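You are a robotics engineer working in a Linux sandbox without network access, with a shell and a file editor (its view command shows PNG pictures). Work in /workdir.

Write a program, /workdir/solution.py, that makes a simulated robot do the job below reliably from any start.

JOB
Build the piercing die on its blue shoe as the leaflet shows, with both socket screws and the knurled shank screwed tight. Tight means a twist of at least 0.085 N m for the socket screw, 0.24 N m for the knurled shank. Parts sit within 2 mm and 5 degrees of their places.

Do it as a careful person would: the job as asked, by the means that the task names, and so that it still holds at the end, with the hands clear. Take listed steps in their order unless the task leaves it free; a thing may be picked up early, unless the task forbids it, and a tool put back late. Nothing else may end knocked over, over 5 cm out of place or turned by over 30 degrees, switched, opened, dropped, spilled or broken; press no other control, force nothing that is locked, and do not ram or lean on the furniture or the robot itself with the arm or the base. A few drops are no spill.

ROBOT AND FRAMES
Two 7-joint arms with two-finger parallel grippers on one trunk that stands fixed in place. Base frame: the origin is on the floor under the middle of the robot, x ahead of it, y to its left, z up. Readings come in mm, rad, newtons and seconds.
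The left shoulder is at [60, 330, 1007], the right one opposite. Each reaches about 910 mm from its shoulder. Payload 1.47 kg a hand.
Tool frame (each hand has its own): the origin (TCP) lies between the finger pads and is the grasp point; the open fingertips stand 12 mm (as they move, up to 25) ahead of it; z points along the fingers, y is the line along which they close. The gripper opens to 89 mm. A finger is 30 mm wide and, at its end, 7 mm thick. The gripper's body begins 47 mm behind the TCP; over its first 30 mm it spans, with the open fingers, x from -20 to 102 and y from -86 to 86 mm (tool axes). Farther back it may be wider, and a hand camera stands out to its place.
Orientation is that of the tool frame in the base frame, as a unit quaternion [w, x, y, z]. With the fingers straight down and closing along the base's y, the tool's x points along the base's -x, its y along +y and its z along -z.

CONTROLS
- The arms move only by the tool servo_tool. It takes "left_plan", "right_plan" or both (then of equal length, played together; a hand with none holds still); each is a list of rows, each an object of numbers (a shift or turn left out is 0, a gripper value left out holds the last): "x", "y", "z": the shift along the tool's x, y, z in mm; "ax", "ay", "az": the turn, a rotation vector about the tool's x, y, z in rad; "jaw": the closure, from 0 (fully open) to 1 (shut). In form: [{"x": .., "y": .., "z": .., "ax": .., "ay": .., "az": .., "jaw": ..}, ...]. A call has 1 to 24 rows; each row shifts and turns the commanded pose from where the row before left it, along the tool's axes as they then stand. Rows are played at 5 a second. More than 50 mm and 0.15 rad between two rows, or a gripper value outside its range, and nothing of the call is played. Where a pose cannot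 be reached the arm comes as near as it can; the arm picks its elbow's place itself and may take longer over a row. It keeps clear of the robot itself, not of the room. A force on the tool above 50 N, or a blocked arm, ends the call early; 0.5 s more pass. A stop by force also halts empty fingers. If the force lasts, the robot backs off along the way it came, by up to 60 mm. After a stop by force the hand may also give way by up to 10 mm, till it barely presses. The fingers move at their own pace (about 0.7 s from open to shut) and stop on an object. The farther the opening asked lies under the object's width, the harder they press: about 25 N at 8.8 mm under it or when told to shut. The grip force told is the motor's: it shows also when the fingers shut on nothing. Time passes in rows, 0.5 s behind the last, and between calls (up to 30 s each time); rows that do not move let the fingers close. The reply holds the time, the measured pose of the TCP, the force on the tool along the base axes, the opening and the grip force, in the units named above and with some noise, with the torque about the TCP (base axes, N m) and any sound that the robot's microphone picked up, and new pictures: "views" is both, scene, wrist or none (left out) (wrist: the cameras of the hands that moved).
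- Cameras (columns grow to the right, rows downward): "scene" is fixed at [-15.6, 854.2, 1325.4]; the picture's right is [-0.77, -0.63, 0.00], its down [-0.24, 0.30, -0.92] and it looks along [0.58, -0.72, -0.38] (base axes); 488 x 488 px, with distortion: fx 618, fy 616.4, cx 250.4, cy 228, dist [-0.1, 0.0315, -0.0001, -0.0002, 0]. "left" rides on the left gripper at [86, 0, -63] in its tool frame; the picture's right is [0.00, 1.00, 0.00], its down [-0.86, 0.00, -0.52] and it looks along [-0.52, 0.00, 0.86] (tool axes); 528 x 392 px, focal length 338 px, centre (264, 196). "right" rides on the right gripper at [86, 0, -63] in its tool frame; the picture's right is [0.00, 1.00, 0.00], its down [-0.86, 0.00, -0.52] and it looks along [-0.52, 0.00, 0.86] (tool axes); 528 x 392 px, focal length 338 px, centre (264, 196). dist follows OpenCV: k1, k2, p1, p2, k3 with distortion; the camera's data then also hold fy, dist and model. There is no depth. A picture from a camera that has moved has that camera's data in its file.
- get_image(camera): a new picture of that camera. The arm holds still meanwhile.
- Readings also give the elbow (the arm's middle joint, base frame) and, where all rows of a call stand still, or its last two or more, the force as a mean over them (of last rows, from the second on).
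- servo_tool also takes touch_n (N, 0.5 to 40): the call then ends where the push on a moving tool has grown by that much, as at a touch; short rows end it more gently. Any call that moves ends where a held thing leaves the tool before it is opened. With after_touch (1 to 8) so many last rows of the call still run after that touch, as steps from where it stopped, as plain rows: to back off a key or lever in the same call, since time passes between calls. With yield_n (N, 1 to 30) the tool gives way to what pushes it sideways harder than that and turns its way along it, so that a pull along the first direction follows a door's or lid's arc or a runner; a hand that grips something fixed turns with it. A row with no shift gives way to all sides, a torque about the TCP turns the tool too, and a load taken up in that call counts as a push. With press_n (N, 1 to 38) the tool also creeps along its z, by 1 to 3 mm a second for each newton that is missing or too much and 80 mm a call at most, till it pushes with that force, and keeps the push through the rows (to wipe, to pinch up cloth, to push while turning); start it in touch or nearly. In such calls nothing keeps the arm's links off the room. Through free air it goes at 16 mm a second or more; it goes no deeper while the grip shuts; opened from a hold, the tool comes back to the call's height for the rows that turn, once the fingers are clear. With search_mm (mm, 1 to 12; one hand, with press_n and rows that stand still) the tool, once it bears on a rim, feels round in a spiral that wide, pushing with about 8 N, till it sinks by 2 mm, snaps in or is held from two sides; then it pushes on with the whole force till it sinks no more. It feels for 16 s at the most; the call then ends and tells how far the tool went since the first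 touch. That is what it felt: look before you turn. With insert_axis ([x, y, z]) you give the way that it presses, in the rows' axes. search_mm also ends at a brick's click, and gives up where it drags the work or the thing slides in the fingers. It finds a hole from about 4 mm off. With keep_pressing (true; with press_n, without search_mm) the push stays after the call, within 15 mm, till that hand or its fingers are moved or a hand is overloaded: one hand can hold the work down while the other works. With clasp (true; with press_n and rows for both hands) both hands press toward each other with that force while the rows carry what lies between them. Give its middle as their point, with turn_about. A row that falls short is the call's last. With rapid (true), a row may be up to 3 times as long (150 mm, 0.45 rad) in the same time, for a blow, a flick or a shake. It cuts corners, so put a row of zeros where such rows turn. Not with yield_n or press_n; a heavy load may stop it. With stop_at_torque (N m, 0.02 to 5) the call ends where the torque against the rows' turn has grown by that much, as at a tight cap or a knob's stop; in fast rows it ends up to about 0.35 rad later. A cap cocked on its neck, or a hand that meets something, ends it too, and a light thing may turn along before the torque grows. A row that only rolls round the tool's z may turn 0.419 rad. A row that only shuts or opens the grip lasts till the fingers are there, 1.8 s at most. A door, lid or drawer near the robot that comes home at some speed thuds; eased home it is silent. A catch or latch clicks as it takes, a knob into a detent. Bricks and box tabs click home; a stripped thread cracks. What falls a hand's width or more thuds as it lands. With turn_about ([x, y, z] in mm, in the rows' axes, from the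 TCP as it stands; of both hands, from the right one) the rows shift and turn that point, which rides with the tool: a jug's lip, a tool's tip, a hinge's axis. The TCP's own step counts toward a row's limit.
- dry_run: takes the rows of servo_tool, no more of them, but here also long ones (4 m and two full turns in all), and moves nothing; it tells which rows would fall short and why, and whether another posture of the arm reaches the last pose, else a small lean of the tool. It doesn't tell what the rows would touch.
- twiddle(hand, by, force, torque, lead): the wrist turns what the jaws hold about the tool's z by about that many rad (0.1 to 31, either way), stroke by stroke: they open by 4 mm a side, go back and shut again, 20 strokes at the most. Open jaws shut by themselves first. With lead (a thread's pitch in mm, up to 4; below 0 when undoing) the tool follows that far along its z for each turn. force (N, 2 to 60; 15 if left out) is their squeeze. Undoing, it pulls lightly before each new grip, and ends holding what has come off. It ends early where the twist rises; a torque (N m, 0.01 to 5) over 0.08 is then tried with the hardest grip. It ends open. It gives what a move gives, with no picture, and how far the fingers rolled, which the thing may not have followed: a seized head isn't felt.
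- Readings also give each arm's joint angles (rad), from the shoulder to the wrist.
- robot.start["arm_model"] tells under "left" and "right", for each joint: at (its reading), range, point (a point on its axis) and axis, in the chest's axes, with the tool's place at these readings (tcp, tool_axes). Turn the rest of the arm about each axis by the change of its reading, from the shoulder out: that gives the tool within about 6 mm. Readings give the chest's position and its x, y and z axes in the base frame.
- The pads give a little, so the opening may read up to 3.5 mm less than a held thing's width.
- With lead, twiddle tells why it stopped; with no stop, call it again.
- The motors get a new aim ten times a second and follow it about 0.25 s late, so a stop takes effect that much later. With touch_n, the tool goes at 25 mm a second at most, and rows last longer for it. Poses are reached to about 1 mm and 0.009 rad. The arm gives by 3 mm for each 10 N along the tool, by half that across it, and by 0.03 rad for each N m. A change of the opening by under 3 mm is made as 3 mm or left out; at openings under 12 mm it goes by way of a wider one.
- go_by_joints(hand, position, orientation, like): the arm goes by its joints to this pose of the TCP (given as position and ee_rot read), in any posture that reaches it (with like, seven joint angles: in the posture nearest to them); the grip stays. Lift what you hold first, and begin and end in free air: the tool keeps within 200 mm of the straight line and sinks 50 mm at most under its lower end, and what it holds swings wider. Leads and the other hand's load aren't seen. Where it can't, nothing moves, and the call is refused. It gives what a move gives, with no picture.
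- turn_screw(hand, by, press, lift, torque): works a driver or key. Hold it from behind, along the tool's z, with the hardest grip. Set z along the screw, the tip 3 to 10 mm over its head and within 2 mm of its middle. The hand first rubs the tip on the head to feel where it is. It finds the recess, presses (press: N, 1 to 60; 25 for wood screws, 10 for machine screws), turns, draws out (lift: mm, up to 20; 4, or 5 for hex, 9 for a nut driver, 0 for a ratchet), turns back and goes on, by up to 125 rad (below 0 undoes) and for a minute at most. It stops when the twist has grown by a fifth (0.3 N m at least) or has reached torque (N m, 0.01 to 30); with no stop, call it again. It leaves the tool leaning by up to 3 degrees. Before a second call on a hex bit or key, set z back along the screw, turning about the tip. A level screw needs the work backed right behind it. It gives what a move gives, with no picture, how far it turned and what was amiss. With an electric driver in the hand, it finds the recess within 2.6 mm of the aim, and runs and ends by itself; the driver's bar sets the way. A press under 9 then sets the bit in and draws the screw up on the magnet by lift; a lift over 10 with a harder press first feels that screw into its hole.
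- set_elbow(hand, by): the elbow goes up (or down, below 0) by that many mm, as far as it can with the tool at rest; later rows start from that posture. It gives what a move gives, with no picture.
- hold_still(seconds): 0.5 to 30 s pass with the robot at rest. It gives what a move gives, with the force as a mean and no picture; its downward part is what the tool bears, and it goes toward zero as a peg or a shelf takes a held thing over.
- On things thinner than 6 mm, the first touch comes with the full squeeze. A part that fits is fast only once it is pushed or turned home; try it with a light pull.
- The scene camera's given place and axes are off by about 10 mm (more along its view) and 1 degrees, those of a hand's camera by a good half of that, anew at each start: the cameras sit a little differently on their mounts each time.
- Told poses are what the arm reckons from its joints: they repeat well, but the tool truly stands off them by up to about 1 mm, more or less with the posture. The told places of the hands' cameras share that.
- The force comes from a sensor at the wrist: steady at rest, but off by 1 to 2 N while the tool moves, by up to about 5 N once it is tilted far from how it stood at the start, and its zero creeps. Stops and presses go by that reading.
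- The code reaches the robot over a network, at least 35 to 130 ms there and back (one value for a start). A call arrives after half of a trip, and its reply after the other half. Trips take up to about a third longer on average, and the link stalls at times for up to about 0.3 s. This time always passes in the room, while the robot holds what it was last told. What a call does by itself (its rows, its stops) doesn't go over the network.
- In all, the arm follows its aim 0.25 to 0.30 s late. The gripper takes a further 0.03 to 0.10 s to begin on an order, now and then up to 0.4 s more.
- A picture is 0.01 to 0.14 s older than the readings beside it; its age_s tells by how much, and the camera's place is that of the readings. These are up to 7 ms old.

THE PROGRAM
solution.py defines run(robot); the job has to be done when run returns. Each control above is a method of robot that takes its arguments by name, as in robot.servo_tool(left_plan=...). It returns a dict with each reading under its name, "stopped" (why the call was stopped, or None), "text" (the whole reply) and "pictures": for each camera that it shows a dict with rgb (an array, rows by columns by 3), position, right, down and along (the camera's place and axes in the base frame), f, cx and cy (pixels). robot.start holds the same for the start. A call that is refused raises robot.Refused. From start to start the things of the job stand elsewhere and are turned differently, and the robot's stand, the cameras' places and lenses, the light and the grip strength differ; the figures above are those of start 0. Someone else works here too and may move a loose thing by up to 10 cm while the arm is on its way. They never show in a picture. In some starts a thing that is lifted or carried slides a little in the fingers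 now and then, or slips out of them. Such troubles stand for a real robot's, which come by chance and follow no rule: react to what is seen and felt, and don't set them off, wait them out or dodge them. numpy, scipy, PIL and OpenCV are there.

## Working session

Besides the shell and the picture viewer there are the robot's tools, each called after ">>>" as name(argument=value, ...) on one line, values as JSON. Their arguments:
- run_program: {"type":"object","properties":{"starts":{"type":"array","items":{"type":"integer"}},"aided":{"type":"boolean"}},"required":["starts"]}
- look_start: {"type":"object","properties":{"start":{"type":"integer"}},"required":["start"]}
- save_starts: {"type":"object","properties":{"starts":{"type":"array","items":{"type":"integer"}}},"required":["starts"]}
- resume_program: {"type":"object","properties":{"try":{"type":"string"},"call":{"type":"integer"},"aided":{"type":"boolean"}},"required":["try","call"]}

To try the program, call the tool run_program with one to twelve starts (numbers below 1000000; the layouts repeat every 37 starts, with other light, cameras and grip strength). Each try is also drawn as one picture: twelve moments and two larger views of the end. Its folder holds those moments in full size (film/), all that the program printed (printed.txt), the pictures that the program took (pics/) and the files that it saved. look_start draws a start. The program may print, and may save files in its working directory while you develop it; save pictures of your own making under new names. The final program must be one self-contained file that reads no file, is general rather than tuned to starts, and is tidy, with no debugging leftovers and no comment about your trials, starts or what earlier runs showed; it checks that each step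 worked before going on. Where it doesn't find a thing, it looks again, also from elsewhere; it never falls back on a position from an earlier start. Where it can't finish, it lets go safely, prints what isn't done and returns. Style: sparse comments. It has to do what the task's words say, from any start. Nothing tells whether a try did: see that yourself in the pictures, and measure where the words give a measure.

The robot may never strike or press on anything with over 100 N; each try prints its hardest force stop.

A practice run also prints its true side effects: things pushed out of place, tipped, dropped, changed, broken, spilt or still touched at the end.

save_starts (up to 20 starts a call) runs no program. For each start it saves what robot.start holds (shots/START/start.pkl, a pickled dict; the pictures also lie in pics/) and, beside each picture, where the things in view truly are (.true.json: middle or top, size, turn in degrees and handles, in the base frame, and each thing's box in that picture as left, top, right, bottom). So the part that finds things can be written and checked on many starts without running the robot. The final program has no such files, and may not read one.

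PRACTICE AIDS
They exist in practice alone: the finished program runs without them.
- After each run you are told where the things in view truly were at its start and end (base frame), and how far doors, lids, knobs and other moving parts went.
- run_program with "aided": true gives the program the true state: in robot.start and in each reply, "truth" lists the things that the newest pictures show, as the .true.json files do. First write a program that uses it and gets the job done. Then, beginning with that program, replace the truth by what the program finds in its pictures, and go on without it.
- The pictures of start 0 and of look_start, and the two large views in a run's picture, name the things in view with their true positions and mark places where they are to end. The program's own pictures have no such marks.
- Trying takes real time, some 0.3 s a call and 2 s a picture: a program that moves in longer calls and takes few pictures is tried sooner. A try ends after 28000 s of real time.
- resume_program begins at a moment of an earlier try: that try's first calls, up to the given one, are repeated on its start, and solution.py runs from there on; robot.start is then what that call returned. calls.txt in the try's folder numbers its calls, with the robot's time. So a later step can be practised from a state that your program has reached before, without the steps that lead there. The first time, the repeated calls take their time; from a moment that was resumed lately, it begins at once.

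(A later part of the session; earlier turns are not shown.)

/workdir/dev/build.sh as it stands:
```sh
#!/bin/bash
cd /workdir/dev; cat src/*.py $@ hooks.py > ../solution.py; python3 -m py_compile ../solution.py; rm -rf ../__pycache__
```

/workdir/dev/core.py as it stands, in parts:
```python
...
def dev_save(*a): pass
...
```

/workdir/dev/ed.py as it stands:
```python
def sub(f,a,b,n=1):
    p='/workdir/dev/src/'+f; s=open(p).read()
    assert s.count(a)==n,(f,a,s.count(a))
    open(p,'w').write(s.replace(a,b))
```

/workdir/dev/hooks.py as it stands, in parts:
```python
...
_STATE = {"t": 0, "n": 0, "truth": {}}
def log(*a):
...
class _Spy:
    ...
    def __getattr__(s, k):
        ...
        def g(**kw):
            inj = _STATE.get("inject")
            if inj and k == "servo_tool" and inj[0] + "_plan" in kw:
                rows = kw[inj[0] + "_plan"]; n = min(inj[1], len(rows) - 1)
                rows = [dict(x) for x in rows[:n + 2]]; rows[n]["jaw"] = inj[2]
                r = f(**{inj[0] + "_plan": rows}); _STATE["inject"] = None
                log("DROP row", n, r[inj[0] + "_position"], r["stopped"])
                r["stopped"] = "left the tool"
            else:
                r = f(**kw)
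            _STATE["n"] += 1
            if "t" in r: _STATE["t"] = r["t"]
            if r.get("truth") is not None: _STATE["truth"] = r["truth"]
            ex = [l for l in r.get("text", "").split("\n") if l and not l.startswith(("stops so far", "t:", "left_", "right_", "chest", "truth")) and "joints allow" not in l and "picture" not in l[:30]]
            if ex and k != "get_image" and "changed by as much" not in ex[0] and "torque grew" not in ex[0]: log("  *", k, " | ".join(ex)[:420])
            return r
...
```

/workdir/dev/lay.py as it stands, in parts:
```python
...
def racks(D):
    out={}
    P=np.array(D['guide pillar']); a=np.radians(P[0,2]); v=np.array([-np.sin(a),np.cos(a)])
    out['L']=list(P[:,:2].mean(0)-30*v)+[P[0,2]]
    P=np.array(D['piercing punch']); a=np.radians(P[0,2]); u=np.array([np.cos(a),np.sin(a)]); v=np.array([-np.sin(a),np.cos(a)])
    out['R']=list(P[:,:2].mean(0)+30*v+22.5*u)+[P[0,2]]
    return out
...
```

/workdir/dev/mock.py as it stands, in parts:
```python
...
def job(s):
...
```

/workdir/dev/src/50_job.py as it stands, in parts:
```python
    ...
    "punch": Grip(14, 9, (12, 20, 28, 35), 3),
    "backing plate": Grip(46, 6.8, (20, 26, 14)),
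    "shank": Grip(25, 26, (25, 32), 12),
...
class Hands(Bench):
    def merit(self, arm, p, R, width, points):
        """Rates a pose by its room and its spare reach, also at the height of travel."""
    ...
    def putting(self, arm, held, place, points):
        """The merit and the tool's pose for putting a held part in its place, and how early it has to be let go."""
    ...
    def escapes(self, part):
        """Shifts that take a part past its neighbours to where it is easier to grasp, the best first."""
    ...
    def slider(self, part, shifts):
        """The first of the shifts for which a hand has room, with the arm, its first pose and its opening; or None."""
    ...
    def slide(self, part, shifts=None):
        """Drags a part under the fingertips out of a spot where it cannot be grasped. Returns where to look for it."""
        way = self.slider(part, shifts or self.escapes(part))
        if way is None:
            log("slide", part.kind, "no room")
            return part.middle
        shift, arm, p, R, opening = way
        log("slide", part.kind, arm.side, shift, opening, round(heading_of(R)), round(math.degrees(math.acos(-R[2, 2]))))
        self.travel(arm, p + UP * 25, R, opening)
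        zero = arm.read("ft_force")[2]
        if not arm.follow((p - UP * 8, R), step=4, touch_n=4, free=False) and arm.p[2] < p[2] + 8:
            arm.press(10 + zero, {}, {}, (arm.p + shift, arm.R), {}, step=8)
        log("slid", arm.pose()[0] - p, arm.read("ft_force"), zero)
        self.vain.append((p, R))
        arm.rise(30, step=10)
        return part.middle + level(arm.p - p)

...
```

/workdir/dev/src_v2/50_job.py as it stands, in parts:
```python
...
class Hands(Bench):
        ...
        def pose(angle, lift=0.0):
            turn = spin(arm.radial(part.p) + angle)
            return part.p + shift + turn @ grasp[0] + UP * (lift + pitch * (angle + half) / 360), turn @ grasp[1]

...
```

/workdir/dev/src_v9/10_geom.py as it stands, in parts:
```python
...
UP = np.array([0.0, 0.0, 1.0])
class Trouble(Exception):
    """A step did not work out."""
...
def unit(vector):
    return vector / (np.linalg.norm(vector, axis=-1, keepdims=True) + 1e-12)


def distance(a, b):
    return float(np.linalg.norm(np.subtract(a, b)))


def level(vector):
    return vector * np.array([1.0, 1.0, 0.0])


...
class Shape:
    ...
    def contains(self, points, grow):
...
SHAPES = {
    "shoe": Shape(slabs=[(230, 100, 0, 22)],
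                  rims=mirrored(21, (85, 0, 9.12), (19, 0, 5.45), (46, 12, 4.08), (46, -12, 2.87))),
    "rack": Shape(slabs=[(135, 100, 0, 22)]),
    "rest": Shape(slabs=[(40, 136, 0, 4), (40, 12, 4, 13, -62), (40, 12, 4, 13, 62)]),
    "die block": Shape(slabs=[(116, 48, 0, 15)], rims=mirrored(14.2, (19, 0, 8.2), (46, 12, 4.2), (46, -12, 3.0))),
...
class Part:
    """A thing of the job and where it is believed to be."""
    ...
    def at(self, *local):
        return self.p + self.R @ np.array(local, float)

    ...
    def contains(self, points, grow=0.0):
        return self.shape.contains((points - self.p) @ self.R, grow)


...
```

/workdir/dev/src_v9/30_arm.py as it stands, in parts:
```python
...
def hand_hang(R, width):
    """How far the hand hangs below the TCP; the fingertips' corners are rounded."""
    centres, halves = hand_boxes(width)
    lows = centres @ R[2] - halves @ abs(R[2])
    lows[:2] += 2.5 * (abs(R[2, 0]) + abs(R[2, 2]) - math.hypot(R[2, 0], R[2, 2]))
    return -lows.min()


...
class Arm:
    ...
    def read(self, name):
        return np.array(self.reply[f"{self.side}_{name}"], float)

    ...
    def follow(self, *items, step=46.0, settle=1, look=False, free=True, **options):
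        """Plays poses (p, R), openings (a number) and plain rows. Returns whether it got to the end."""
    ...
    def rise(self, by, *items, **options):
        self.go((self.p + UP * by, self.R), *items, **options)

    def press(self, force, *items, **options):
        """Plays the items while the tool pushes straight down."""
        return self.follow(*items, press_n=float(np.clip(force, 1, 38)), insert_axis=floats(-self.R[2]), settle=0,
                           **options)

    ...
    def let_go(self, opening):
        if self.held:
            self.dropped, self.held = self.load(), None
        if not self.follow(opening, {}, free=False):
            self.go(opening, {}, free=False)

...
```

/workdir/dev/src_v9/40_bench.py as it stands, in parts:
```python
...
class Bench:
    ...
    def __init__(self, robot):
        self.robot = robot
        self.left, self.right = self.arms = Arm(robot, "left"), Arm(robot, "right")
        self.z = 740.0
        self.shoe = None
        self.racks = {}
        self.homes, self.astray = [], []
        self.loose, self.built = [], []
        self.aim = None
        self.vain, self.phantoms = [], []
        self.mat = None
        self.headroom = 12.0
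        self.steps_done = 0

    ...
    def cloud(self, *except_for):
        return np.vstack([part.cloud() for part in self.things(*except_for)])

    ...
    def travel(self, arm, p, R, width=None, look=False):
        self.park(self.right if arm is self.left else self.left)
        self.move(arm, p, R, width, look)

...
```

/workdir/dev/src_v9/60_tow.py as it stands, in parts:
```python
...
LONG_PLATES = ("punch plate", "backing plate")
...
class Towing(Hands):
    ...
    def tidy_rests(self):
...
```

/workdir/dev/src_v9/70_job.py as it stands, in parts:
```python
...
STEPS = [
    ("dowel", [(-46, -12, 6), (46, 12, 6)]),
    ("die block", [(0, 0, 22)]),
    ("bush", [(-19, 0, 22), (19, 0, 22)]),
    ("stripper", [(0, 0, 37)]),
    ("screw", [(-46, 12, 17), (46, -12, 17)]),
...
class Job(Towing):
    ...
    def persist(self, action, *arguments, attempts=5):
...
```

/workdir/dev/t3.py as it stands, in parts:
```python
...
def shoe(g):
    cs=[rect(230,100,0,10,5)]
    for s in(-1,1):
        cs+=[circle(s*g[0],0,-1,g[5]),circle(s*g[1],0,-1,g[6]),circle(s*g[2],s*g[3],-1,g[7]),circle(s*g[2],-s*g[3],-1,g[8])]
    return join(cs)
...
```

View /workdir/pics/a.png

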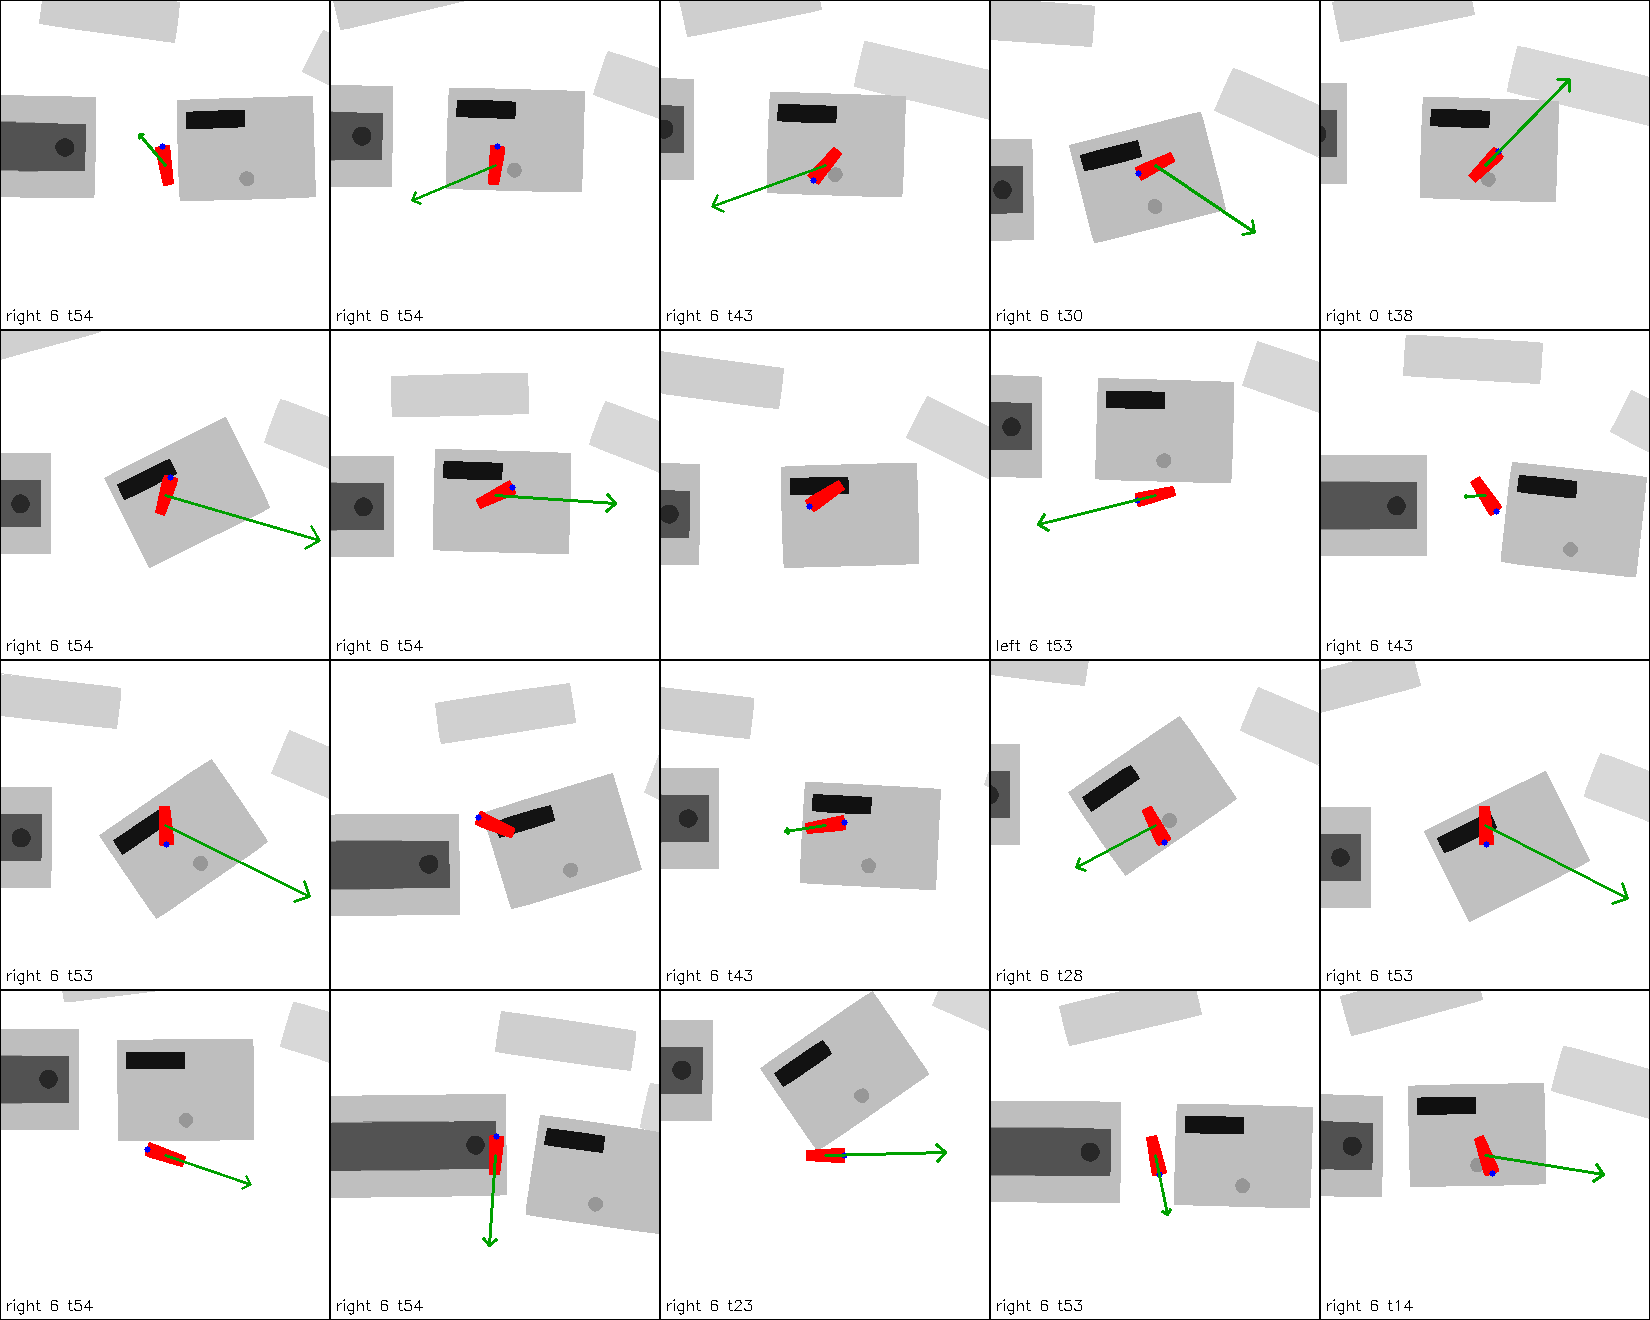

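```bash
cd /workdir/dev; python3 - <<'E'
from ed import sub
sub('50_job.py','''        way = self.slider(part, shifts or self.escapes(part))
        if way is None:''','''        tried = [way for start, way in self.slides if distance(start, part.middle) < 6]
        way = self.slider(part, sorted(shifts or self.escapes(part),
                                       key=lambda shift: sum(unit(shift) @ way > 0.8 for way in tried)))
        if way is None:''')
sub('50_job.py','''            arm.press(10 + zero, {}, {}, (arm.p + shift, arm.R), {}, step=8)
        log("slid", arm.pose()[0] - p, arm.read("ft_force"), zero)
        self.vain.append((p, R))
        arm.rise(30, step=10)
''','''            if part.lying and any(rack.contains(part.middle - UP * 10, 10) for rack in self.racks.values()):
                # A steady push would bring the fingers down on the rack and drag it along.
                low = self.z + SHAPES["rack"].height + 1.5 + hand_hang(R, opening)
                start = np.array([*arm.p[:2], max(arm.p[2] - 2.5, low)])
                log("level", start - p, low - p[2])
                arm.follow((start, R), {}, (start + shift, R), step=8, free=False)
            else:
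                arm.press(10 + zero, {}, {}, (arm.p + shift, arm.R), {}, step=8)
        log("slid", arm.pose()[0] - p, arm.read("ft_force"), zero, arm.width)
        self.vain.append((p, R))
        self.slides.append((part.middle, unit(shift)))
        if opening:
            arm.let_go(2 * opening + 2)
        arm.rise(30, step=10)
''')
sub('40_bench.py','''        self.vain, self.phantoms = [], []
''','''        self.vain, self.phantoms, self.slides = [], [], []
''')
E
cat > exp5.py <<'E'
MODES = {}
SEED = 1
RESUME = None
def experiment(job):
    """drops small parts over their racks, again and again"""
    rnd = np.random.default_rng(_STATE["layout"] + SEED)
    job.persist(job.bring_within_reach, "backing plate", attempts=2); job.tidy_rests()
    hover, left = job.hover, {"n": 0}
    homes = {}
    def hovering(arm, place, doubt):
        kind = arm.held.kind
        if left["n"] > 0:
            left["n"] -= 1
            _, p, R, _ = job.putting(arm, arm.held, place, job.cloud())
            home = homes[kind]
            for _ in range(50):
                goal = home + unit(level(job.shoe.p - home)) * rnd.uniform(5, 30) + np.append(rnd.normal(size=2) * 8, 0)
                goal[2] = job.z + 22 + rnd.uniform(30, 75)
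                q = goal - R @ arm.held.p
                if job.merit(arm, q, R, arm.width + 8, job.cloud()) > 2: break
            job.travel(arm, q, R)
            arm.let_go(arm.width + 5)
            log("DROP row", kind, goal - home)
            raise Trouble(f"the {kind} was dropped")
        return hover(arm, place, doubt)
    job.hover = hovering
    for kind, seats in STEPS:
        if kind in ("bush", "backing plate", "shank"): continue
        for local in seats:
            left["n"] = {"dowel": 1, "screw": 2, "punch": 4}.get(kind, 0)
            mine = [p for p in job.loose if p.kind == kind]
            if mine: homes[kind] = mine[0].p.copy()
            dev_save(job)
            try:
                job.persist(job.install, Part(kind, job.shoe.at(*local), job.shoe.R), attempts=left["n"] + 2)
            except Trouble as t:
                log("TROUBLE SKIP", kind, t)
                for arm in job.arms: arm.dropped = None
        if kind in LONG_PLATES: job.tidy_rests()
E
./build.sh exp5.py; python3 t31.py screw 5; python3 t12.py "[26]" | tail -2; sed -n 1,40p t12.py
```

```text
Counter({True: 35, False: 5})
   strokes right 75.0 7
26 t=842 n=368 sw=2 cpu 20 ['PUSH backing plate']
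import mock, core, time
from mock import *
G=core.__dict__
MSG=[]
def _log(*a):
    if a[0] in('plan','strokes','TROUBLE','tow','untwist') and VERB: print('  ',*[x for x in a if not isinstance(x,(Part,View))])
    if a[0]=='TROUBLE': MSG.append(str(a[1]))
    if a[0]=='plan' and len(a)>5 and min(a[-2:])<4: MSG.append(f'{a[1]} {a[-2]:.0f} {a[-1]:.0f}')
G['log']=_log
def _fit(part,*a,**k):
    r=part.moved(); r.score=0.8; return r
G['fit']=_fit; G['visible_edges']=lambda *a,**k: [0]*50
class Bot:
    def __init__(s,J):
        s.q={}; s.sw=0; s.J=J; s.t=0; s.n=0; s.pose={}; s.w={'left':88.8,'right':88.8}; s.str=0
        for a in J.arms:
            s.pose[a.side]=(np.array([540,410.*a.sign,980]),pointing(0,15)); a.robot=s; s.q[a.side]=a.natural(*s.pose[a.side])
        for a in J.arms: a.reply=s.reply(); a.resync(); a.parked=True
    def reply(s,stopped=None):
        r={'stopped':stopped,'text':'','t':s.t}
        for k,(p,R) in s.pose.items():
            x,y,z,w=Rotation.from_matrix(R).as_quat()
            r.update({k+'_joint angles':s.q[k],k+'_position':p,k+'_ee_rot':[w,x,y,z],k+'_width':s.w[k],k+'_ft_force':[0,0,0],k+'_torque':[0,0,1.0*bool(stopped)],k+'_grasp_force':0})
        return r
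    def servo_tool(s,left_plan=None,right_plan=None,**o):
        side='left' if left_plan else 'right'; rows=left_plan or right_plan; assert 1<=len(rows)<=24
        arm=getattr(s.J,side); p,R=s.pose[side]; s.n+=1; s.t+=0.65; k=3 if o.get('rapid') else 1
        fr=sys._getframe(1); names=[]
        while fr: names.append(fr.f_code.co_name); fr=fr.f_back
        if 'stop_at_torque' in o and sys._getframe(2).f_locals['part'].turns>4: s.t+=1; s.w[side]=GRIPS[s.kind].width; return s.reply('torque grew')
        pts=s.J.cloud() if 'travel' in names or 'park' in names else None
        for row in rows:
            d=np.array([row.get(c,0) for c in('x','y','z')]); t=np.array([row.get(c,0) for c in('ax','ay','az')])
            assert np.linalg.norm(d)<=50*k and np.linalg.norm(t)<=0.15*k,row
            q=arm.chain.track(s.q[side],[(p,R),(p+R@d,R@rot(t))])
            if q is None:
                MSG.append(f'SHORT {s.kind} {names[2:5]}'); s.pose[side]=(p,R); r=s.reply(); r['text']='out of reach'; return r
            s.q[side]=q
            p=p+R@d; R=R@rot(t); s.t+=max(0.2,np.linalg.norm(d)/25 if 'touch_n' in o else 0)
            if 'jaw' in row:
```

```bash
cd /workdir; ls; ls dev dev/src; ls runs | tail -30; wc -l dev/src/*; cat dev/build.sh; cat dev/exp5.py
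```

```text
dev
pics
runs
shots
solution.py
start0
dev:
base.py
brief.py
build.sh
cal.pkl
clean.py
core.py
ed.py
exp1.py
exp2.py
exp3.py
exp4.py
exp5.py
hooks.py
kin.py
lay.py
lg.py
log.py
mock.py
modes.py
mont.py
mounts.pkl
plain.py
show.py
src
src_v1
src_v2
src_v3
src_v4
src_v5
src_v6
src_v7
src_v8
src_v9
st.py
t1.py
t10.py
t11.py
t12.py
t13.py
t14.py
t15.py
t16.py
t17.py
t18.py
t19.py
t2.py
t20.py
t21.py
t22.py
t23.py
t24.py
t25.py
t26.py
t27.py
t28.py
t29.py
t3.py
t30.py
t31.py
t4.py
t5.py
t6.py
t7.py
t8.py
t9.py
v0.py

dev/src:
10_geom.py
20_vision.py
30_arm.py
40_bench.py
50_job.py
60_tow.py
70_job.py
025_start59
025_start60
026_start61
026_start62
026_start63
026_start64
026_start65
026_start66
026_start67
026_start68
027_start69
027_start70
027_start71
027_start72
027_start73
027_start74
027_start75
027_start76
028_start77
028_start78
028_start79
028_start80
028_start81
028_start82
028_start83
028_start84
028_start85
028_start86
028_start87
028_start88
   271 dev/src/10_geom.py
   386 dev/src/20_vision.py
   274 dev/src/30_arm.py
   305 dev/src/40_bench.py
   519 dev/src/50_job.py
   197 dev/src/60_tow.py
   122 dev/src/70_job.py
  2074 total
#!/bin/bash
cd /workdir/dev; cat src/*.py $@ hooks.py > ../solution.py; python3 -m py_compile ../solution.py; rm -rf ../__pycache__
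MODES = {}
SEED = 1
RESUME = None
def experiment(job):
    """drops small parts over their racks, again and again"""
    rnd = np.random.default_rng(_STATE["layout"] + SEED)
    job.persist(job.bring_within_reach, "backing plate", attempts=2); job.tidy_rests()
    hover, left = job.hover, {"n": 0}
    homes = {}
    def hovering(arm, place, doubt):
        kind = arm.held.kind
        if left["n"] > 0:
            left["n"] -= 1
            _, p, R, _ = job.putting(arm, arm.held, place, job.cloud())
            home = homes[kind]
            for _ in range(50):
                goal = home + unit(level(job.shoe.p - home)) * rnd.uniform(5, 30) + np.append(rnd.normal(size=2) * 8, 0)
                goal[2] = job.z + 22 + rnd.uniform(30, 75)
                q = goal - R @ arm.held.p
                if job.merit(arm, q, R, arm.width + 8, job.cloud()) > 2: break
            job.travel(arm, q, R)
            arm.let_go(arm.width + 5)
            log("DROP row", kind, goal - home)
            raise Trouble(f"the {kind} was dropped")
        return hover(arm, place, doubt)
    job.hover = hovering
    for kind, seats in STEPS:
        if kind in ("bush", "backing plate", "shank"): continue
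        for local in seats:
            left["n"] = {"dowel": 1, "screw": 2, "punch": 4}.get(kind, 0)
            mine = [p for p in job.loose if p.kind == kind]
            if mine: homes[kind] = mine[0].p.copy()
            dev_save(job)
            try:
                job.persist(job.install, Part(kind, job.shoe.at(*local), job.shoe.R), attempts=left["n"] + 2)
            except Trouble as t:
                log("TROUBLE SKIP", kind, t)
                for arm in job.arms: arm.dropped = None
        if kind in LONG_PLATES: job.tidy_rests()
```

```bash
cd /workdir; cp -r dev/src dev/src_v10; dev/build.sh exp5.py; wc -l solution.py; cat dev/src/10_geom.py dev/src/30_arm.py
```

```text
2249 solution.py
"""Builds the piercing die. Lengths are in mm, angles in rad unless a name says degrees."""
import math
from collections import namedtuple
from itertools import product

import cv2
import numpy as np
from scipy.ndimage import maximum_filter1d
from scipy.spatial.transform import Rotation

UP = np.array([0.0, 0.0, 1.0])


class Trouble(Exception):
    """A step did not work out."""


def rot(vector):
    return Rotation.from_rotvec(vector).as_matrix()


def rotvec(matrix):
    return Rotation.from_matrix(matrix).as_rotvec()


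def spin(degrees):
    return rot([0, 0, math.radians(degrees)])


def pointing(heading, tilt):
    """Fingers tilted from straight down toward the heading (degrees), the camera on that side."""
    return spin(heading) @ np.diag([1.0, -1.0, -1.0]) @ rot([0, math.radians(tilt), 0])


def aligned(axis, toward):
    """A frame with its z along the axis and its x as near to `toward` as can be."""
    y = unit(np.cross(axis, toward))
    return np.stack([np.cross(y, axis), y, axis], 1)


def bearing(vector):
    return math.degrees(math.atan2(vector[1], vector[0]))


def wrap(degrees, period=360):
    return (degrees + period / 2) % period - period / 2


def unit(vector):
    return vector / (np.linalg.norm(vector, axis=-1, keepdims=True) + 1e-12)


def distance(a, b):
    return float(np.linalg.norm(np.subtract(a, b)))


def level(vector):
    return vector * np.array([1.0, 1.0, 0.0])


def circle(x, y, z, radius, step=1.2):
    a = np.linspace(0, 2 * np.pi, max(16, int(2 * np.pi * radius / step)), endpoint=False)
    return np.stack([x + radius * np.cos(a), y + radius * np.sin(a), z + 0 * a,
                     -np.sin(a), np.cos(a), 0 * a], 1)


def segment(a, b, step=3.0):
    a, b = np.array(a, float), np.array(b, float)
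    t = np.linspace(0, 1, max(3, int(np.linalg.norm(b - a) / step)))[:, None]
    return np.hstack([a + (b - a) * t, np.tile(unit(b - a), (len(t), 1))])


def rectangle(length, width, z, cut, step=3.0, y=0.0):
    a, b = length / 2, width / 2
    cut = min(cut, b / 2)
    return np.vstack([segment([cut - a, y + s * b, z], [a - cut, y + s * b, z], step) for s in (-1, 1)]
                     + [segment([s * a, y + cut - b, z], [s * a, y + b - cut, z], step) for s in (-1, 1)])


class Shape:
    """Tubes (radius, z0, z1), slabs (length, width, z0, z1 and maybe y) and rims (x, y, z, radius).

    Edges are rows of a point and its tangent; the origin is the middle of the underside.
    """

    def __init__(self, tubes=(), slabs=(), rims=()):
        self.tubes, self.slabs, self.rims = list(tubes), [(*slab, 0)[:5] for slab in slabs], list(rims)
        self.height = max([t[2] for t in self.tubes] + [s[3] for s in self.slabs])
        self.radius = max([t[0] for t in self.tubes] + [math.hypot(*s[:2]) / 2 for s in self.slabs])
        self.body = max(self.tubes, key=lambda tube: tube[2] - tube[1], default=None)
        cloud = []
        for radius, z0, z1 in self.tubes:
            cloud += [circle(0, 0, z, radius, 6)[:, :3] for z in np.linspace(z0, z1, int((z1 - z0) / 8) + 2)]
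        for length, width, z0, z1, y0 in self.slabs:
            x, y = np.meshgrid(np.linspace(-length / 2, length / 2, int(length / 7) + 2),
                               np.linspace(-width / 2, width / 2, int(width / 7) + 2))
            cloud += [np.stack([x.ravel(), y0 + y.ravel(), np.full(x.size, z1)], 1),
                      *(rectangle(length, width, z, 0, 6, y0)[:, :3] for z in (z0, (z0 + z1) / 2))]
        self.cloud = np.vstack(cloud)

    def contains(self, points, grow):
        x, y, z = np.moveaxis(points, -1, 0)
        hit = np.zeros(x.shape, bool)
        for radius, z0, z1 in self.tubes:
            hit |= (np.hypot(x, y) < max(radius + grow, 0.75 * radius)) & (z > z0 - grow) & (z < z1 + grow)
        for length, width, z0, z1, y0 in self.slabs:
            hit |= (abs(x) < length / 2 + grow) & (abs(y - y0) < width / 2 + grow) & (z > z0 - grow) & (z < z1 + grow)
        return hit

    def top_edges(self):
        edges = [circle(*rim) for rim in self.rims if rim[2] > self.height - 2]
        edges += [rectangle(s[0], s[1], s[3], 6, 1.5, s[4]) for s in self.slabs if s[3] == self.height]
        return np.vstack(edges)

    def edges(self, eye):
        edges = [circle(*rim) for rim in self.rims]
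        for radius, z0, z1 in self.tubes:
            far = math.hypot(eye[0], eye[1])
            if far > 1.3 * radius and z1 - z0 > 8:
                for side in (-1, 1):
                    a = math.atan2(eye[1], eye[0]) + side * math.acos(radius / far)
                    x, y = radius * math.cos(a), radius * math.sin(a)
                    edges.append(segment([x, y, z0 + 2], [x, y, z1 - 2]))
        for length, width, z0, z1, y0 in self.slabs:
            low = rectangle(length, width, z0, 7, 6, y0)
            outward = np.where(abs(low[:, 3:4]) > 0.5, [0, 1, 0], [1, 0, 0]) * np.sign(low[:, :3] - [0, y0, 0])
            facing = (unit(eye - low[:, :3]) * outward).sum(1) > 0.15
            edges += [rectangle(length, width, z1 - 0.5, 7, 3, y0), low[facing]]
        return np.vstack(edges)


def mirrored(z, *holes):
    return [(s * x, s * y, z, radius) for x, y, radius in holes for s in (-1, 1)]


def round_rims(*rims):
    return [(0, 0, z, radius) for radius, z in rims]


SHAPES = {
    "shoe": Shape(slabs=[(230, 100, 0, 22)],
                  rims=mirrored(21, (85, 0, 9.12), (19, 0, 5.45), (46, 12, 4.08), (46, -12, 2.87))),
    "rack": Shape(slabs=[(135, 100, 0, 22)]),
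    "rest": Shape(slabs=[(40, 136, 0, 4), (40, 12, 4, 13, -62), (40, 12, 4, 13, 62)]),
    "die block": Shape(slabs=[(116, 48, 0, 15)], rims=mirrored(14.2, (19, 0, 8.2), (46, 12, 4.2), (46, -12, 3.0))),
    "stripper": Shape(slabs=[(116, 48, 0, 12)], rims=mirrored(11.2, (19, 0, 5.3), (46, 12, 4.2), (46, -12, 3.0))),
    "punch plate": Shape(slabs=[(210, 46, 0, 10)], rims=mirrored(9.5, (85, 0, 9.5), (19, 0, 7.5)) + [(0, 0, 9.5, 4.2)]),
    "backing plate": Shape(slabs=[(210, 46, 0, 8)], rims=mirrored(7.5, (85, 0, 9.5)) + [(0, 0, 7.5, 5.0)]),
    "dowel": Shape([(4, 0, 45)], rims=round_rims((3.3, 45), (4, 44), (4, 1))),
    "pillar": Shape([(9, 0, 100)], rims=round_rims((8, 100), (9, 98.5), (9, 1))),
    "bush": Shape([(8, 0, 15)], rims=round_rims((7.2, 15), (5.1, 15), (8, 14.2), (8, 0.8))),
    "spring": Shape([(13.2, 0, 50)], rims=round_rims((13.1, 49), (10.2, 49.5))),
    "screw": Shape([(2.5, 0, 30), (5, 30, 38)], rims=round_rims((4.8, 38), (3, 38), (2.5, 0.5))),
    "punch": Shape([(5, 0, 33), (7, 33, 38)], rims=round_rims((6.9, 38), (5, 0.5))),
    "shank": Shape([(4, 0, 15), (16.5, 15, 28), (12.5, 28, 64)],
                   rims=round_rims((11.3, 64), (12.5, 62.5), (16.2, 28), (16.2, 15), (3.8, 0))),
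    "key": Shape([(2.5, 0, 96)], [(58, 16, 96, 112)]),
    "tube": Shape([(6, 0, 30)], rims=round_rims((6, 30), (3.6, 30))),
}
# How the axis of a part with a head or a collar rises when it lies on its side, in degrees.
SLOPES = {"screw": 4.8, "punch": 3.5, "shank": -6.3}


class Part:
    """A thing of the job and where it is believed to be."""

    def __init__(self, kind, p, R=np.eye(3)):
        self.kind, self.shape = kind, SHAPES[kind]
        self.p, self.R = np.array(p, float), np.array(R)
        self.score = 0.0
        self.turns = 0.0

    def at(self, *local):
        return self.p + self.R @ np.array(local, float)

    def moved(self, p=None, R=None):
        return Part(self.kind, self.p if p is None else p, self.R if R is None else R)

    def flipped(self):
        return self.moved(self.top, self.R * [1, -1, -1])

    def settled(self, floor):
        """The part as it would stand or lie on a level floor."""
        if not self.lying:
            return self.moved([*self.middle[:2], floor], spin(self.yaw))
        axis = spin(bearing(self.axis)) @ unit(np.array([1, 0, math.tan(math.radians(SLOPES.get(self.kind, 0)))]))
        part = self.moved(self.middle - axis * self.shape.height / 2, aligned(axis, -UP))
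        part.p[2] += floor - part.cloud()[:, 2].min()
        return part

    @property
    def axis(self):
        return self.R[:, 2]

    @property
    def top(self):
        return self.at(0, 0, self.shape.height)

    @property
    def middle(self):
        return self.at(0, 0, self.shape.height / 2)

    @property
    def yaw(self):
        return bearing(self.R[:, 0])

    @property
    def lean(self):
        return math.degrees(math.acos(min(1.0, max(-1.0, self.R[2, 2]))))

    @property
    def lying(self):
        return self.lean > 30 and not self.shape.slabs

    def cloud(self):
        return self.shape.cloud @ self.R.T + self.p

    def contains(self, points, grow=0.0):
        return self.shape.contains((points - self.p) @ self.R, grow)


class Relief:
    """The height of the tallest part over each spot of the bench, with the parts widened by a margin."""

    def __init__(self, parts, floor, margin=0):
        self.floor = floor
        self.grid = np.full((340, 780), floor, np.float32)
        for cloud in sorted((part.cloud() for part in parts), key=lambda cloud: cloud[:, 2].max()):
            hull = cv2.convexHull(np.stack(self.cells(cloud)[::-1], 1).astype(np.int32))
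            cv2.fillConvexPoly(self.grid, hull, float(cloud[:, 2].max()))
        if margin:
            self.grid = cv2.dilate(self.grid, cv2.getStructuringElement(cv2.MORPH_ELLIPSE, (margin | 1,) * 2))
        bare = (self.grid < floor + 1).astype(np.uint8)
        outside, inside = (np.minimum(cv2.distanceTransform(mask, cv2.DIST_L2, 5), 500) for mask in (bare, 1 - bare))
        self.gaps = np.where(bare, 2 * outside - 1, 1 - 2 * inside)

    @staticmethod
    def cells(points):
        return (np.clip(np.round((points[..., 0] - 380) / 2).astype(int), 0, 339),
                np.clip(np.round((points[..., 1] + 780) / 2).astype(int), 0, 779))

    def height(self, points):
        return self.grid[self.cells(points)]

    def room(self, points):
        """The level distance to the nearest part; below zero within one."""
        return self.gaps[self.cells(points)]


def fingertip(width):
    """How far the fingertips stand ahead of the TCP."""
    return 25 - 13.3 * (max(width, 0) / 89) ** 2.6


def hand_boxes(width):
    """Centres and half sizes of boxes round the hand, in the tool frame; fingers come first."""
    tip, half = fingertip(width), width / 2
    boxes = []
    for x, y0, y1, z0, z1 in ((15.3, half, half + 7.5, tip - 42, tip),
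                              (9, half + 7, half + 14, tip - 45, tip - 8),
                              (13, max(half - 10, 0), half + 24, tip - 58, tip - 42),
                              (10, 20, max(half + 44, 54), tip - 100, tip - 56)):
        boxes += [(-x, x, y0, y1, z0, z1), (-x, x, -y1, -y0, z0, z1)]
    boxes += [(-20, 20, -51, 51, -77, -47), (-28, 28, -51, 51, -100, -77), (-37, 37, -47, 47, -150, -100),
              (-58, -30, -19, 19, -128, -82), (72, 114, -24, 24, -106, -58), (30, 80, -8, 8, -128, -85),
              (-44, 44, -44, 44, -290, -150)]
    boxes = np.array(boxes, float)
    return (boxes[:, 1::2] + boxes[:, ::2]) / 2, (boxes[:, 1::2] - boxes[:, ::2]) / 2


CORNERS = np.array([[x, y, z] for x in (-1, 1) for y in (-1, 1) for z in (-1, 1)], float)


# ---------------------------------------------------------------- arms

OPEN = 88.8


def floats(values):
    return [float(v) for v in values]


def heading_of(R):
    return bearing(np.cross(UP, R[:, 1]))


def hand_hang(R, width):
    """How far the hand hangs below the TCP; the fingertips' corners are rounded."""
    centres, halves = hand_boxes(width)
    lows = centres @ R[2] - halves @ abs(R[2])
    lows[:2] += 2.5 * (abs(R[2, 0]) + abs(R[2, 2]) - math.hypot(R[2, 0], R[2, 2]))
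    return -lows.min()


class Chain:
    """An arm's joints. Foretells how the servo, which moves them as little as it can, will follow a path."""

    def __init__(self, start, side):
        model, chest = start["arm_model"][side], np.array(start["chest position"])
        self.zero, self.limits = np.array(model["at"]), np.array(model["range"])
        self.points, self.axes = chest + model["point"], unit(np.array(model["axis"]))
        self.tcp, self.R = chest + model["tcp"], rot(rotvec(np.transpose(model["tool_axes"])))

    def step(self, joints, p, R, wish=np.zeros(7)):
        """Joints that lie nearer to the pose and follow the wish where they are free to, and the miss so far."""
        turn, shift, points, axes = np.eye(3), np.zeros(3), [], []
        for point, axis, own in zip(self.points, self.axes, rot(self.axes * (joints - self.zero)[:, None])):
            points.append(turn @ point + shift)
            axes.append(turn @ axis)
            turn = turn @ own
            shift = points[-1] - turn @ point
        tcp = turn @ self.tcp + shift
        jacobian = np.hstack([np.cross(axes, tcp - points) / 300, axes]).T
        miss = np.append((p - tcp) / 300, rotvec(R @ self.R.T @ turn.T))
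        change = wish + jacobian.T @ np.linalg.solve(jacobian @ jacobian.T + 1e-4 * np.eye(6), miss - jacobian @ wish)
        return joints + change / max(1.0, 3 * abs(change).max()), np.linalg.norm(miss)

    def allows(self, joints, miss):
        return miss < 0.008 and (joints > self.limits[:, 0] + 0.1).all() and (joints < self.limits[:, 1] - 0.1).all()

    def track(self, joints, poses):
        """The joints at the end of a path, or None if it cannot be followed."""
        for (p0, R0), (p1, R1) in zip(poses, poses[1:]):
            turn = rotvec(R0.T @ R1)
            for t in np.linspace(0, 1, int(np.linalg.norm(p1 - p0) / 20 + np.linalg.norm(turn) / 0.1) + 2)[1:]:
                for _ in range(4):
                    joints, miss = self.step(joints, p0 + (p1 - p0) * t, R0 @ rot(turn * t))
                    if miss < 0.004:
                        break
                if not self.allows(joints, miss):
                    return None
        return joints


class Arm:
    """Moves one arm by absolute poses. `p` and `R` follow the commanded pose, `held` is in the tool frame,
    and `dropped` is a part that has left the fingers and has not been seen since."""

    def __init__(self, robot, side):
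        self.robot, self.side = robot, side
        self.sign = 1 if side == "left" else -1
        self.chain = Chain(robot.start, side)
        self.shoulder = self.chain.points[0]
        self.mount = np.zeros(6)
        self.reply = robot.start
        self.p, self.R = self.pose()
        self.readings = 1
        self.held = None
        self.held_width = 0.0
        self.dropped = None
        self.parked = False

    def read(self, name):
        return np.array(self.reply[f"{self.side}_{name}"], float)

    def pose(self):
        w, x, y, z = self.read("ee_rot")
        return self.read("position"), Rotation.from_quat([x, y, z, w]).as_matrix()

    @property
    def width(self):
        return float(self.read("width"))

    def load(self, pose=None):
        """The held part in the base frame."""
        p, R = pose or self.pose()
        return self.held.moved(p + R @ self.held.p, R @ self.held.R)

    def hold(self, part):
        p, R = self.pose()
        self.held = part.moved(R.T @ (part.p - p), R.T @ part.R)
        self.held_width = self.width

    def stopped_by(self, words):
        return words in str(self.reply["stopped"])

    def check_grip(self):
        if self.held and (self.stopped_by("left the tool") or self.width < 0.6 * self.held_width):
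            self.dropped, self.held = self.load(), None
            raise Trouble(f"the {self.dropped.kind} slipped out of the fingers")

    def radial(self, p):
        return bearing(np.subtract(p, self.shoulder))

    def roll(self, p, R):
        """How far the camera is turned away from the far side, in degrees."""
        return wrap(heading_of(R) - self.radial(p))

    def natural(self, p, R):
        """The joints at a pose with the elbow up and the wrist least twisted, or None if there are none."""
        joints = np.radians([-self.sign * self.radial(p), 25, 0, 105, 0, 45, self.sign * self.roll(p, R)])
        for k in range(36):
            joints, miss = self.chain.step(joints, p, R, joints * [0, 0, -0.3, 0, -0.3, 0, 0] * (k < 30))
        return joints if self.chain.allows(joints, miss) else None

    def can_follow(self, items, posture=None):
        """Whether the arm will get along a path, and end near the posture if one is given."""
        poses = [(self.p, self.R)] + [item for item in items if isinstance(item, tuple)]
        joints = self.chain.track(self.read("joint angles"), poses)
        return joints is not None and (posture is None or abs(joints - posture)[[2, 4]].max() < 0.9)

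    def within_reach(self, p, R, spare):
        """The point, drawn toward the shoulder as far as it takes."""
        p = np.array(p, float)
        for _ in range(80):
            if self.spare_reach(p, R) < spare:
                p[:2] += 5 * unit(self.shoulder - p)[:2]
        return p

    def wrist(self, p, R):
        """The tool's axis level with the wrist, and the wrist's place when the arm is stretched."""
        centre = p - 246.8 * R[:, 2]
        toward = self.shoulder - centre
        return centre, centre + 76 * unit(toward - (toward @ R[:, 2]) * R[:, 2])

    def spare_reach(self, p, R):
        return 648.8 - np.linalg.norm(self.shoulder - self.wrist(p, R)[1])

    def clearance(self, p, R, width, points):
        """Distance from the hand and the forearm to the nearest of the points that rise above the fingertips;
        below zero where they overlap."""
        centres, halves = hand_boxes(width)
        points = points[points[:, 2] > p[2] - hand_hang(R, width) - 0.3]
        local = (points - p) @ R
        local = local[(abs(local[:, 0] - 25) < 115) & (abs(local[:, 1]) < 115) & (local[:, 2] < 50)]
        gap = 25.0
        if len(local):
            out = abs(local[:, None] - centres) - halves
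            gap = (np.sqrt((np.maximum(out, 0) ** 2).sum(2)) + np.minimum(out.max(2), 0)).min()
        centre, wrist = self.wrist(p, R)
        tall = points[points[:, 2] > wrist[2] - 80]
        for a, b in ((centre, wrist), (wrist, self.shoulder)) if len(tall) else ():
            t = np.clip((tall - a) @ (b - a) / ((b - a) @ (b - a)), 0, 1)
            gap = min(gap, np.linalg.norm(tall - a - t[:, None] * (b - a), axis=1).min() - 52)
        return min(gap, 25.0)

    def hull(self, p, R, width):
        """Points on the hand, its wrist and its load, which may have slid down."""
        centres, halves = hand_boxes(width)
        local = (centres[:, None] + np.vstack([CORNERS, CORNERS * [1, 0, 1]]) * halves[:, None]).reshape(-1, 3)
        points = [local @ R.T + p, circle(*(self.wrist(p, R)[1] - 50 * UP), 40, 30)[:, :3]]
        return np.vstack(points + ([self.load((p, R)).cloud() - 10 * UP] if self.held else []))

    def sweep(self, p, R):
        """Poses from the present one to the goal, turning the way that does not wind up the wrist."""
        first, last = (self.radial(q) for q in (self.p, p))
        start, end = first + self.roll(self.p, self.R), last + self.roll(p, R)
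        lean = spin(-start) @ self.R
        turn = rotvec(lean.T @ spin(-end) @ R)
        n = math.ceil(max(np.linalg.norm(p - self.p) / (32 if self.held else 45),
                          (math.radians(abs(end - start)) + np.linalg.norm(turn)) / 0.135, 1))
        return [(self.p + (p - self.p) * t, spin(start + (end - start) * t) @ lean @ rot(turn * t))
                for t in np.linspace(0, 1, n + 1)]

    def rows_to(self, p, R, step, turn_step):
        turn = rotvec(self.R.T @ R)
        n = max(1, math.ceil(max(np.linalg.norm(p - self.p) / step, np.linalg.norm(turn) / turn_step)))
        rows = [dict(zip(("x", "y", "z", "ax", "ay", "az"),
                         floats([*((self.R @ rot(turn * i / n)).T @ (p - self.p) / n), *(turn / n)])))
                for i in range(n)]
        self.p, self.R = np.array(p, float), R
        return rows

    def follow(self, *items, step=46.0, settle=1, look=False, free=True, **options):
        """Plays poses (p, R), openings (a number) and plain rows. Returns whether it got to the end."""
        rows = []
        for item in items:
            if isinstance(item, tuple):
                rows += self.rows_to(np.array(item[0], float), item[1], step, 0.4 if "rapid" in options else 0.14)
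            else:
                rows.append(item if isinstance(item, dict) else {"jaw": float(np.clip(1 - item / OPEN, 0, 1))})
        rows += [{}] * settle
        self.parked = False
        for first in range(0, len(rows), 24):
            views = {"views": "wrist"} if look and first + 24 >= len(rows) else {}
            self.reply = self.robot.servo_tool(**{self.side + "_plan": rows[first:first + 24]}, **views, **options)
            short = self.reply["stopped"] or "out of reach" in self.reply["text"]
            if short or "press_n" in options:
                self.resync()
            self.check_grip()
            if short:
                return False
        if free and settle:
            self.readings = min(self.readings + 1, 6)
            p, R = self.pose()
            self.p = self.p + (p - self.p) / self.readings
            self.R = self.R @ rot(rotvec(self.R.T @ R) / self.readings)
        return True

    def resync(self):
        self.p, self.R = self.pose()
        self.readings = 0

    def go(self, *items, **options):
        if not self.follow(*items, **options):
            raise Trouble(f"the {self.side} arm was stopped on its way")

    def rise(self, by, *items, **options):
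        self.go((self.p + UP * by, self.R), *items, **options)

    def press(self, force, *items, **options):
        """Plays the items while the tool pushes straight down."""
        return self.follow(*items, press_n=float(np.clip(force, 1, 38)), insert_axis=floats(-self.R[2]), settle=0,
                           **options)

    def approach(self, p, R, point, *first, tolerance=0.45):
        """Goes to a pose and corrects until a point that rides with the tool (given in its frame) is there.

        Returns whether nothing was in the way.
        """
        if not self.follow(*first, (p, R), step=20, touch_n=12):
            return False
        for _ in range(3):
            now_p, now_R = self.pose()
            error = (p + R @ point - now_p - now_R @ point) * [1, 1, 0]
            if np.linalg.norm(error) < tolerance:
                break
            self.go((self.p + 0.8 * error, self.R), free=False)
        return True

    def let_go(self, opening):
        if self.held:
            self.dropped, self.held = self.load(), None
        if not self.follow(opening, {}, free=False):
            self.go(opening, {}, free=False)

    def view(self):
        picture = (self.reply.get("pictures") or {}).get(self.side)
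        if picture is None:
            picture = self.robot.get_image(camera=self.side)["pictures"][self.side]
        return View(picture, self.read("position"), self.width, self.mount)

    def swing(self, p, R, posture):
        """Goes to a pose by the joints. Returns whether that could be done."""
        x, y, z, w = Rotation.from_matrix(R).as_quat()
        try:
            self.reply = self.robot.go_by_joints(hand=self.side, position=floats(p), orientation=floats([w, x, y, z]),
                                                 like=floats(posture))
        except self.robot.Refused as refusal:
            log("refused", refusal)
            return False
        self.parked = False
        self.resync()
        self.check_grip()
        return True
```

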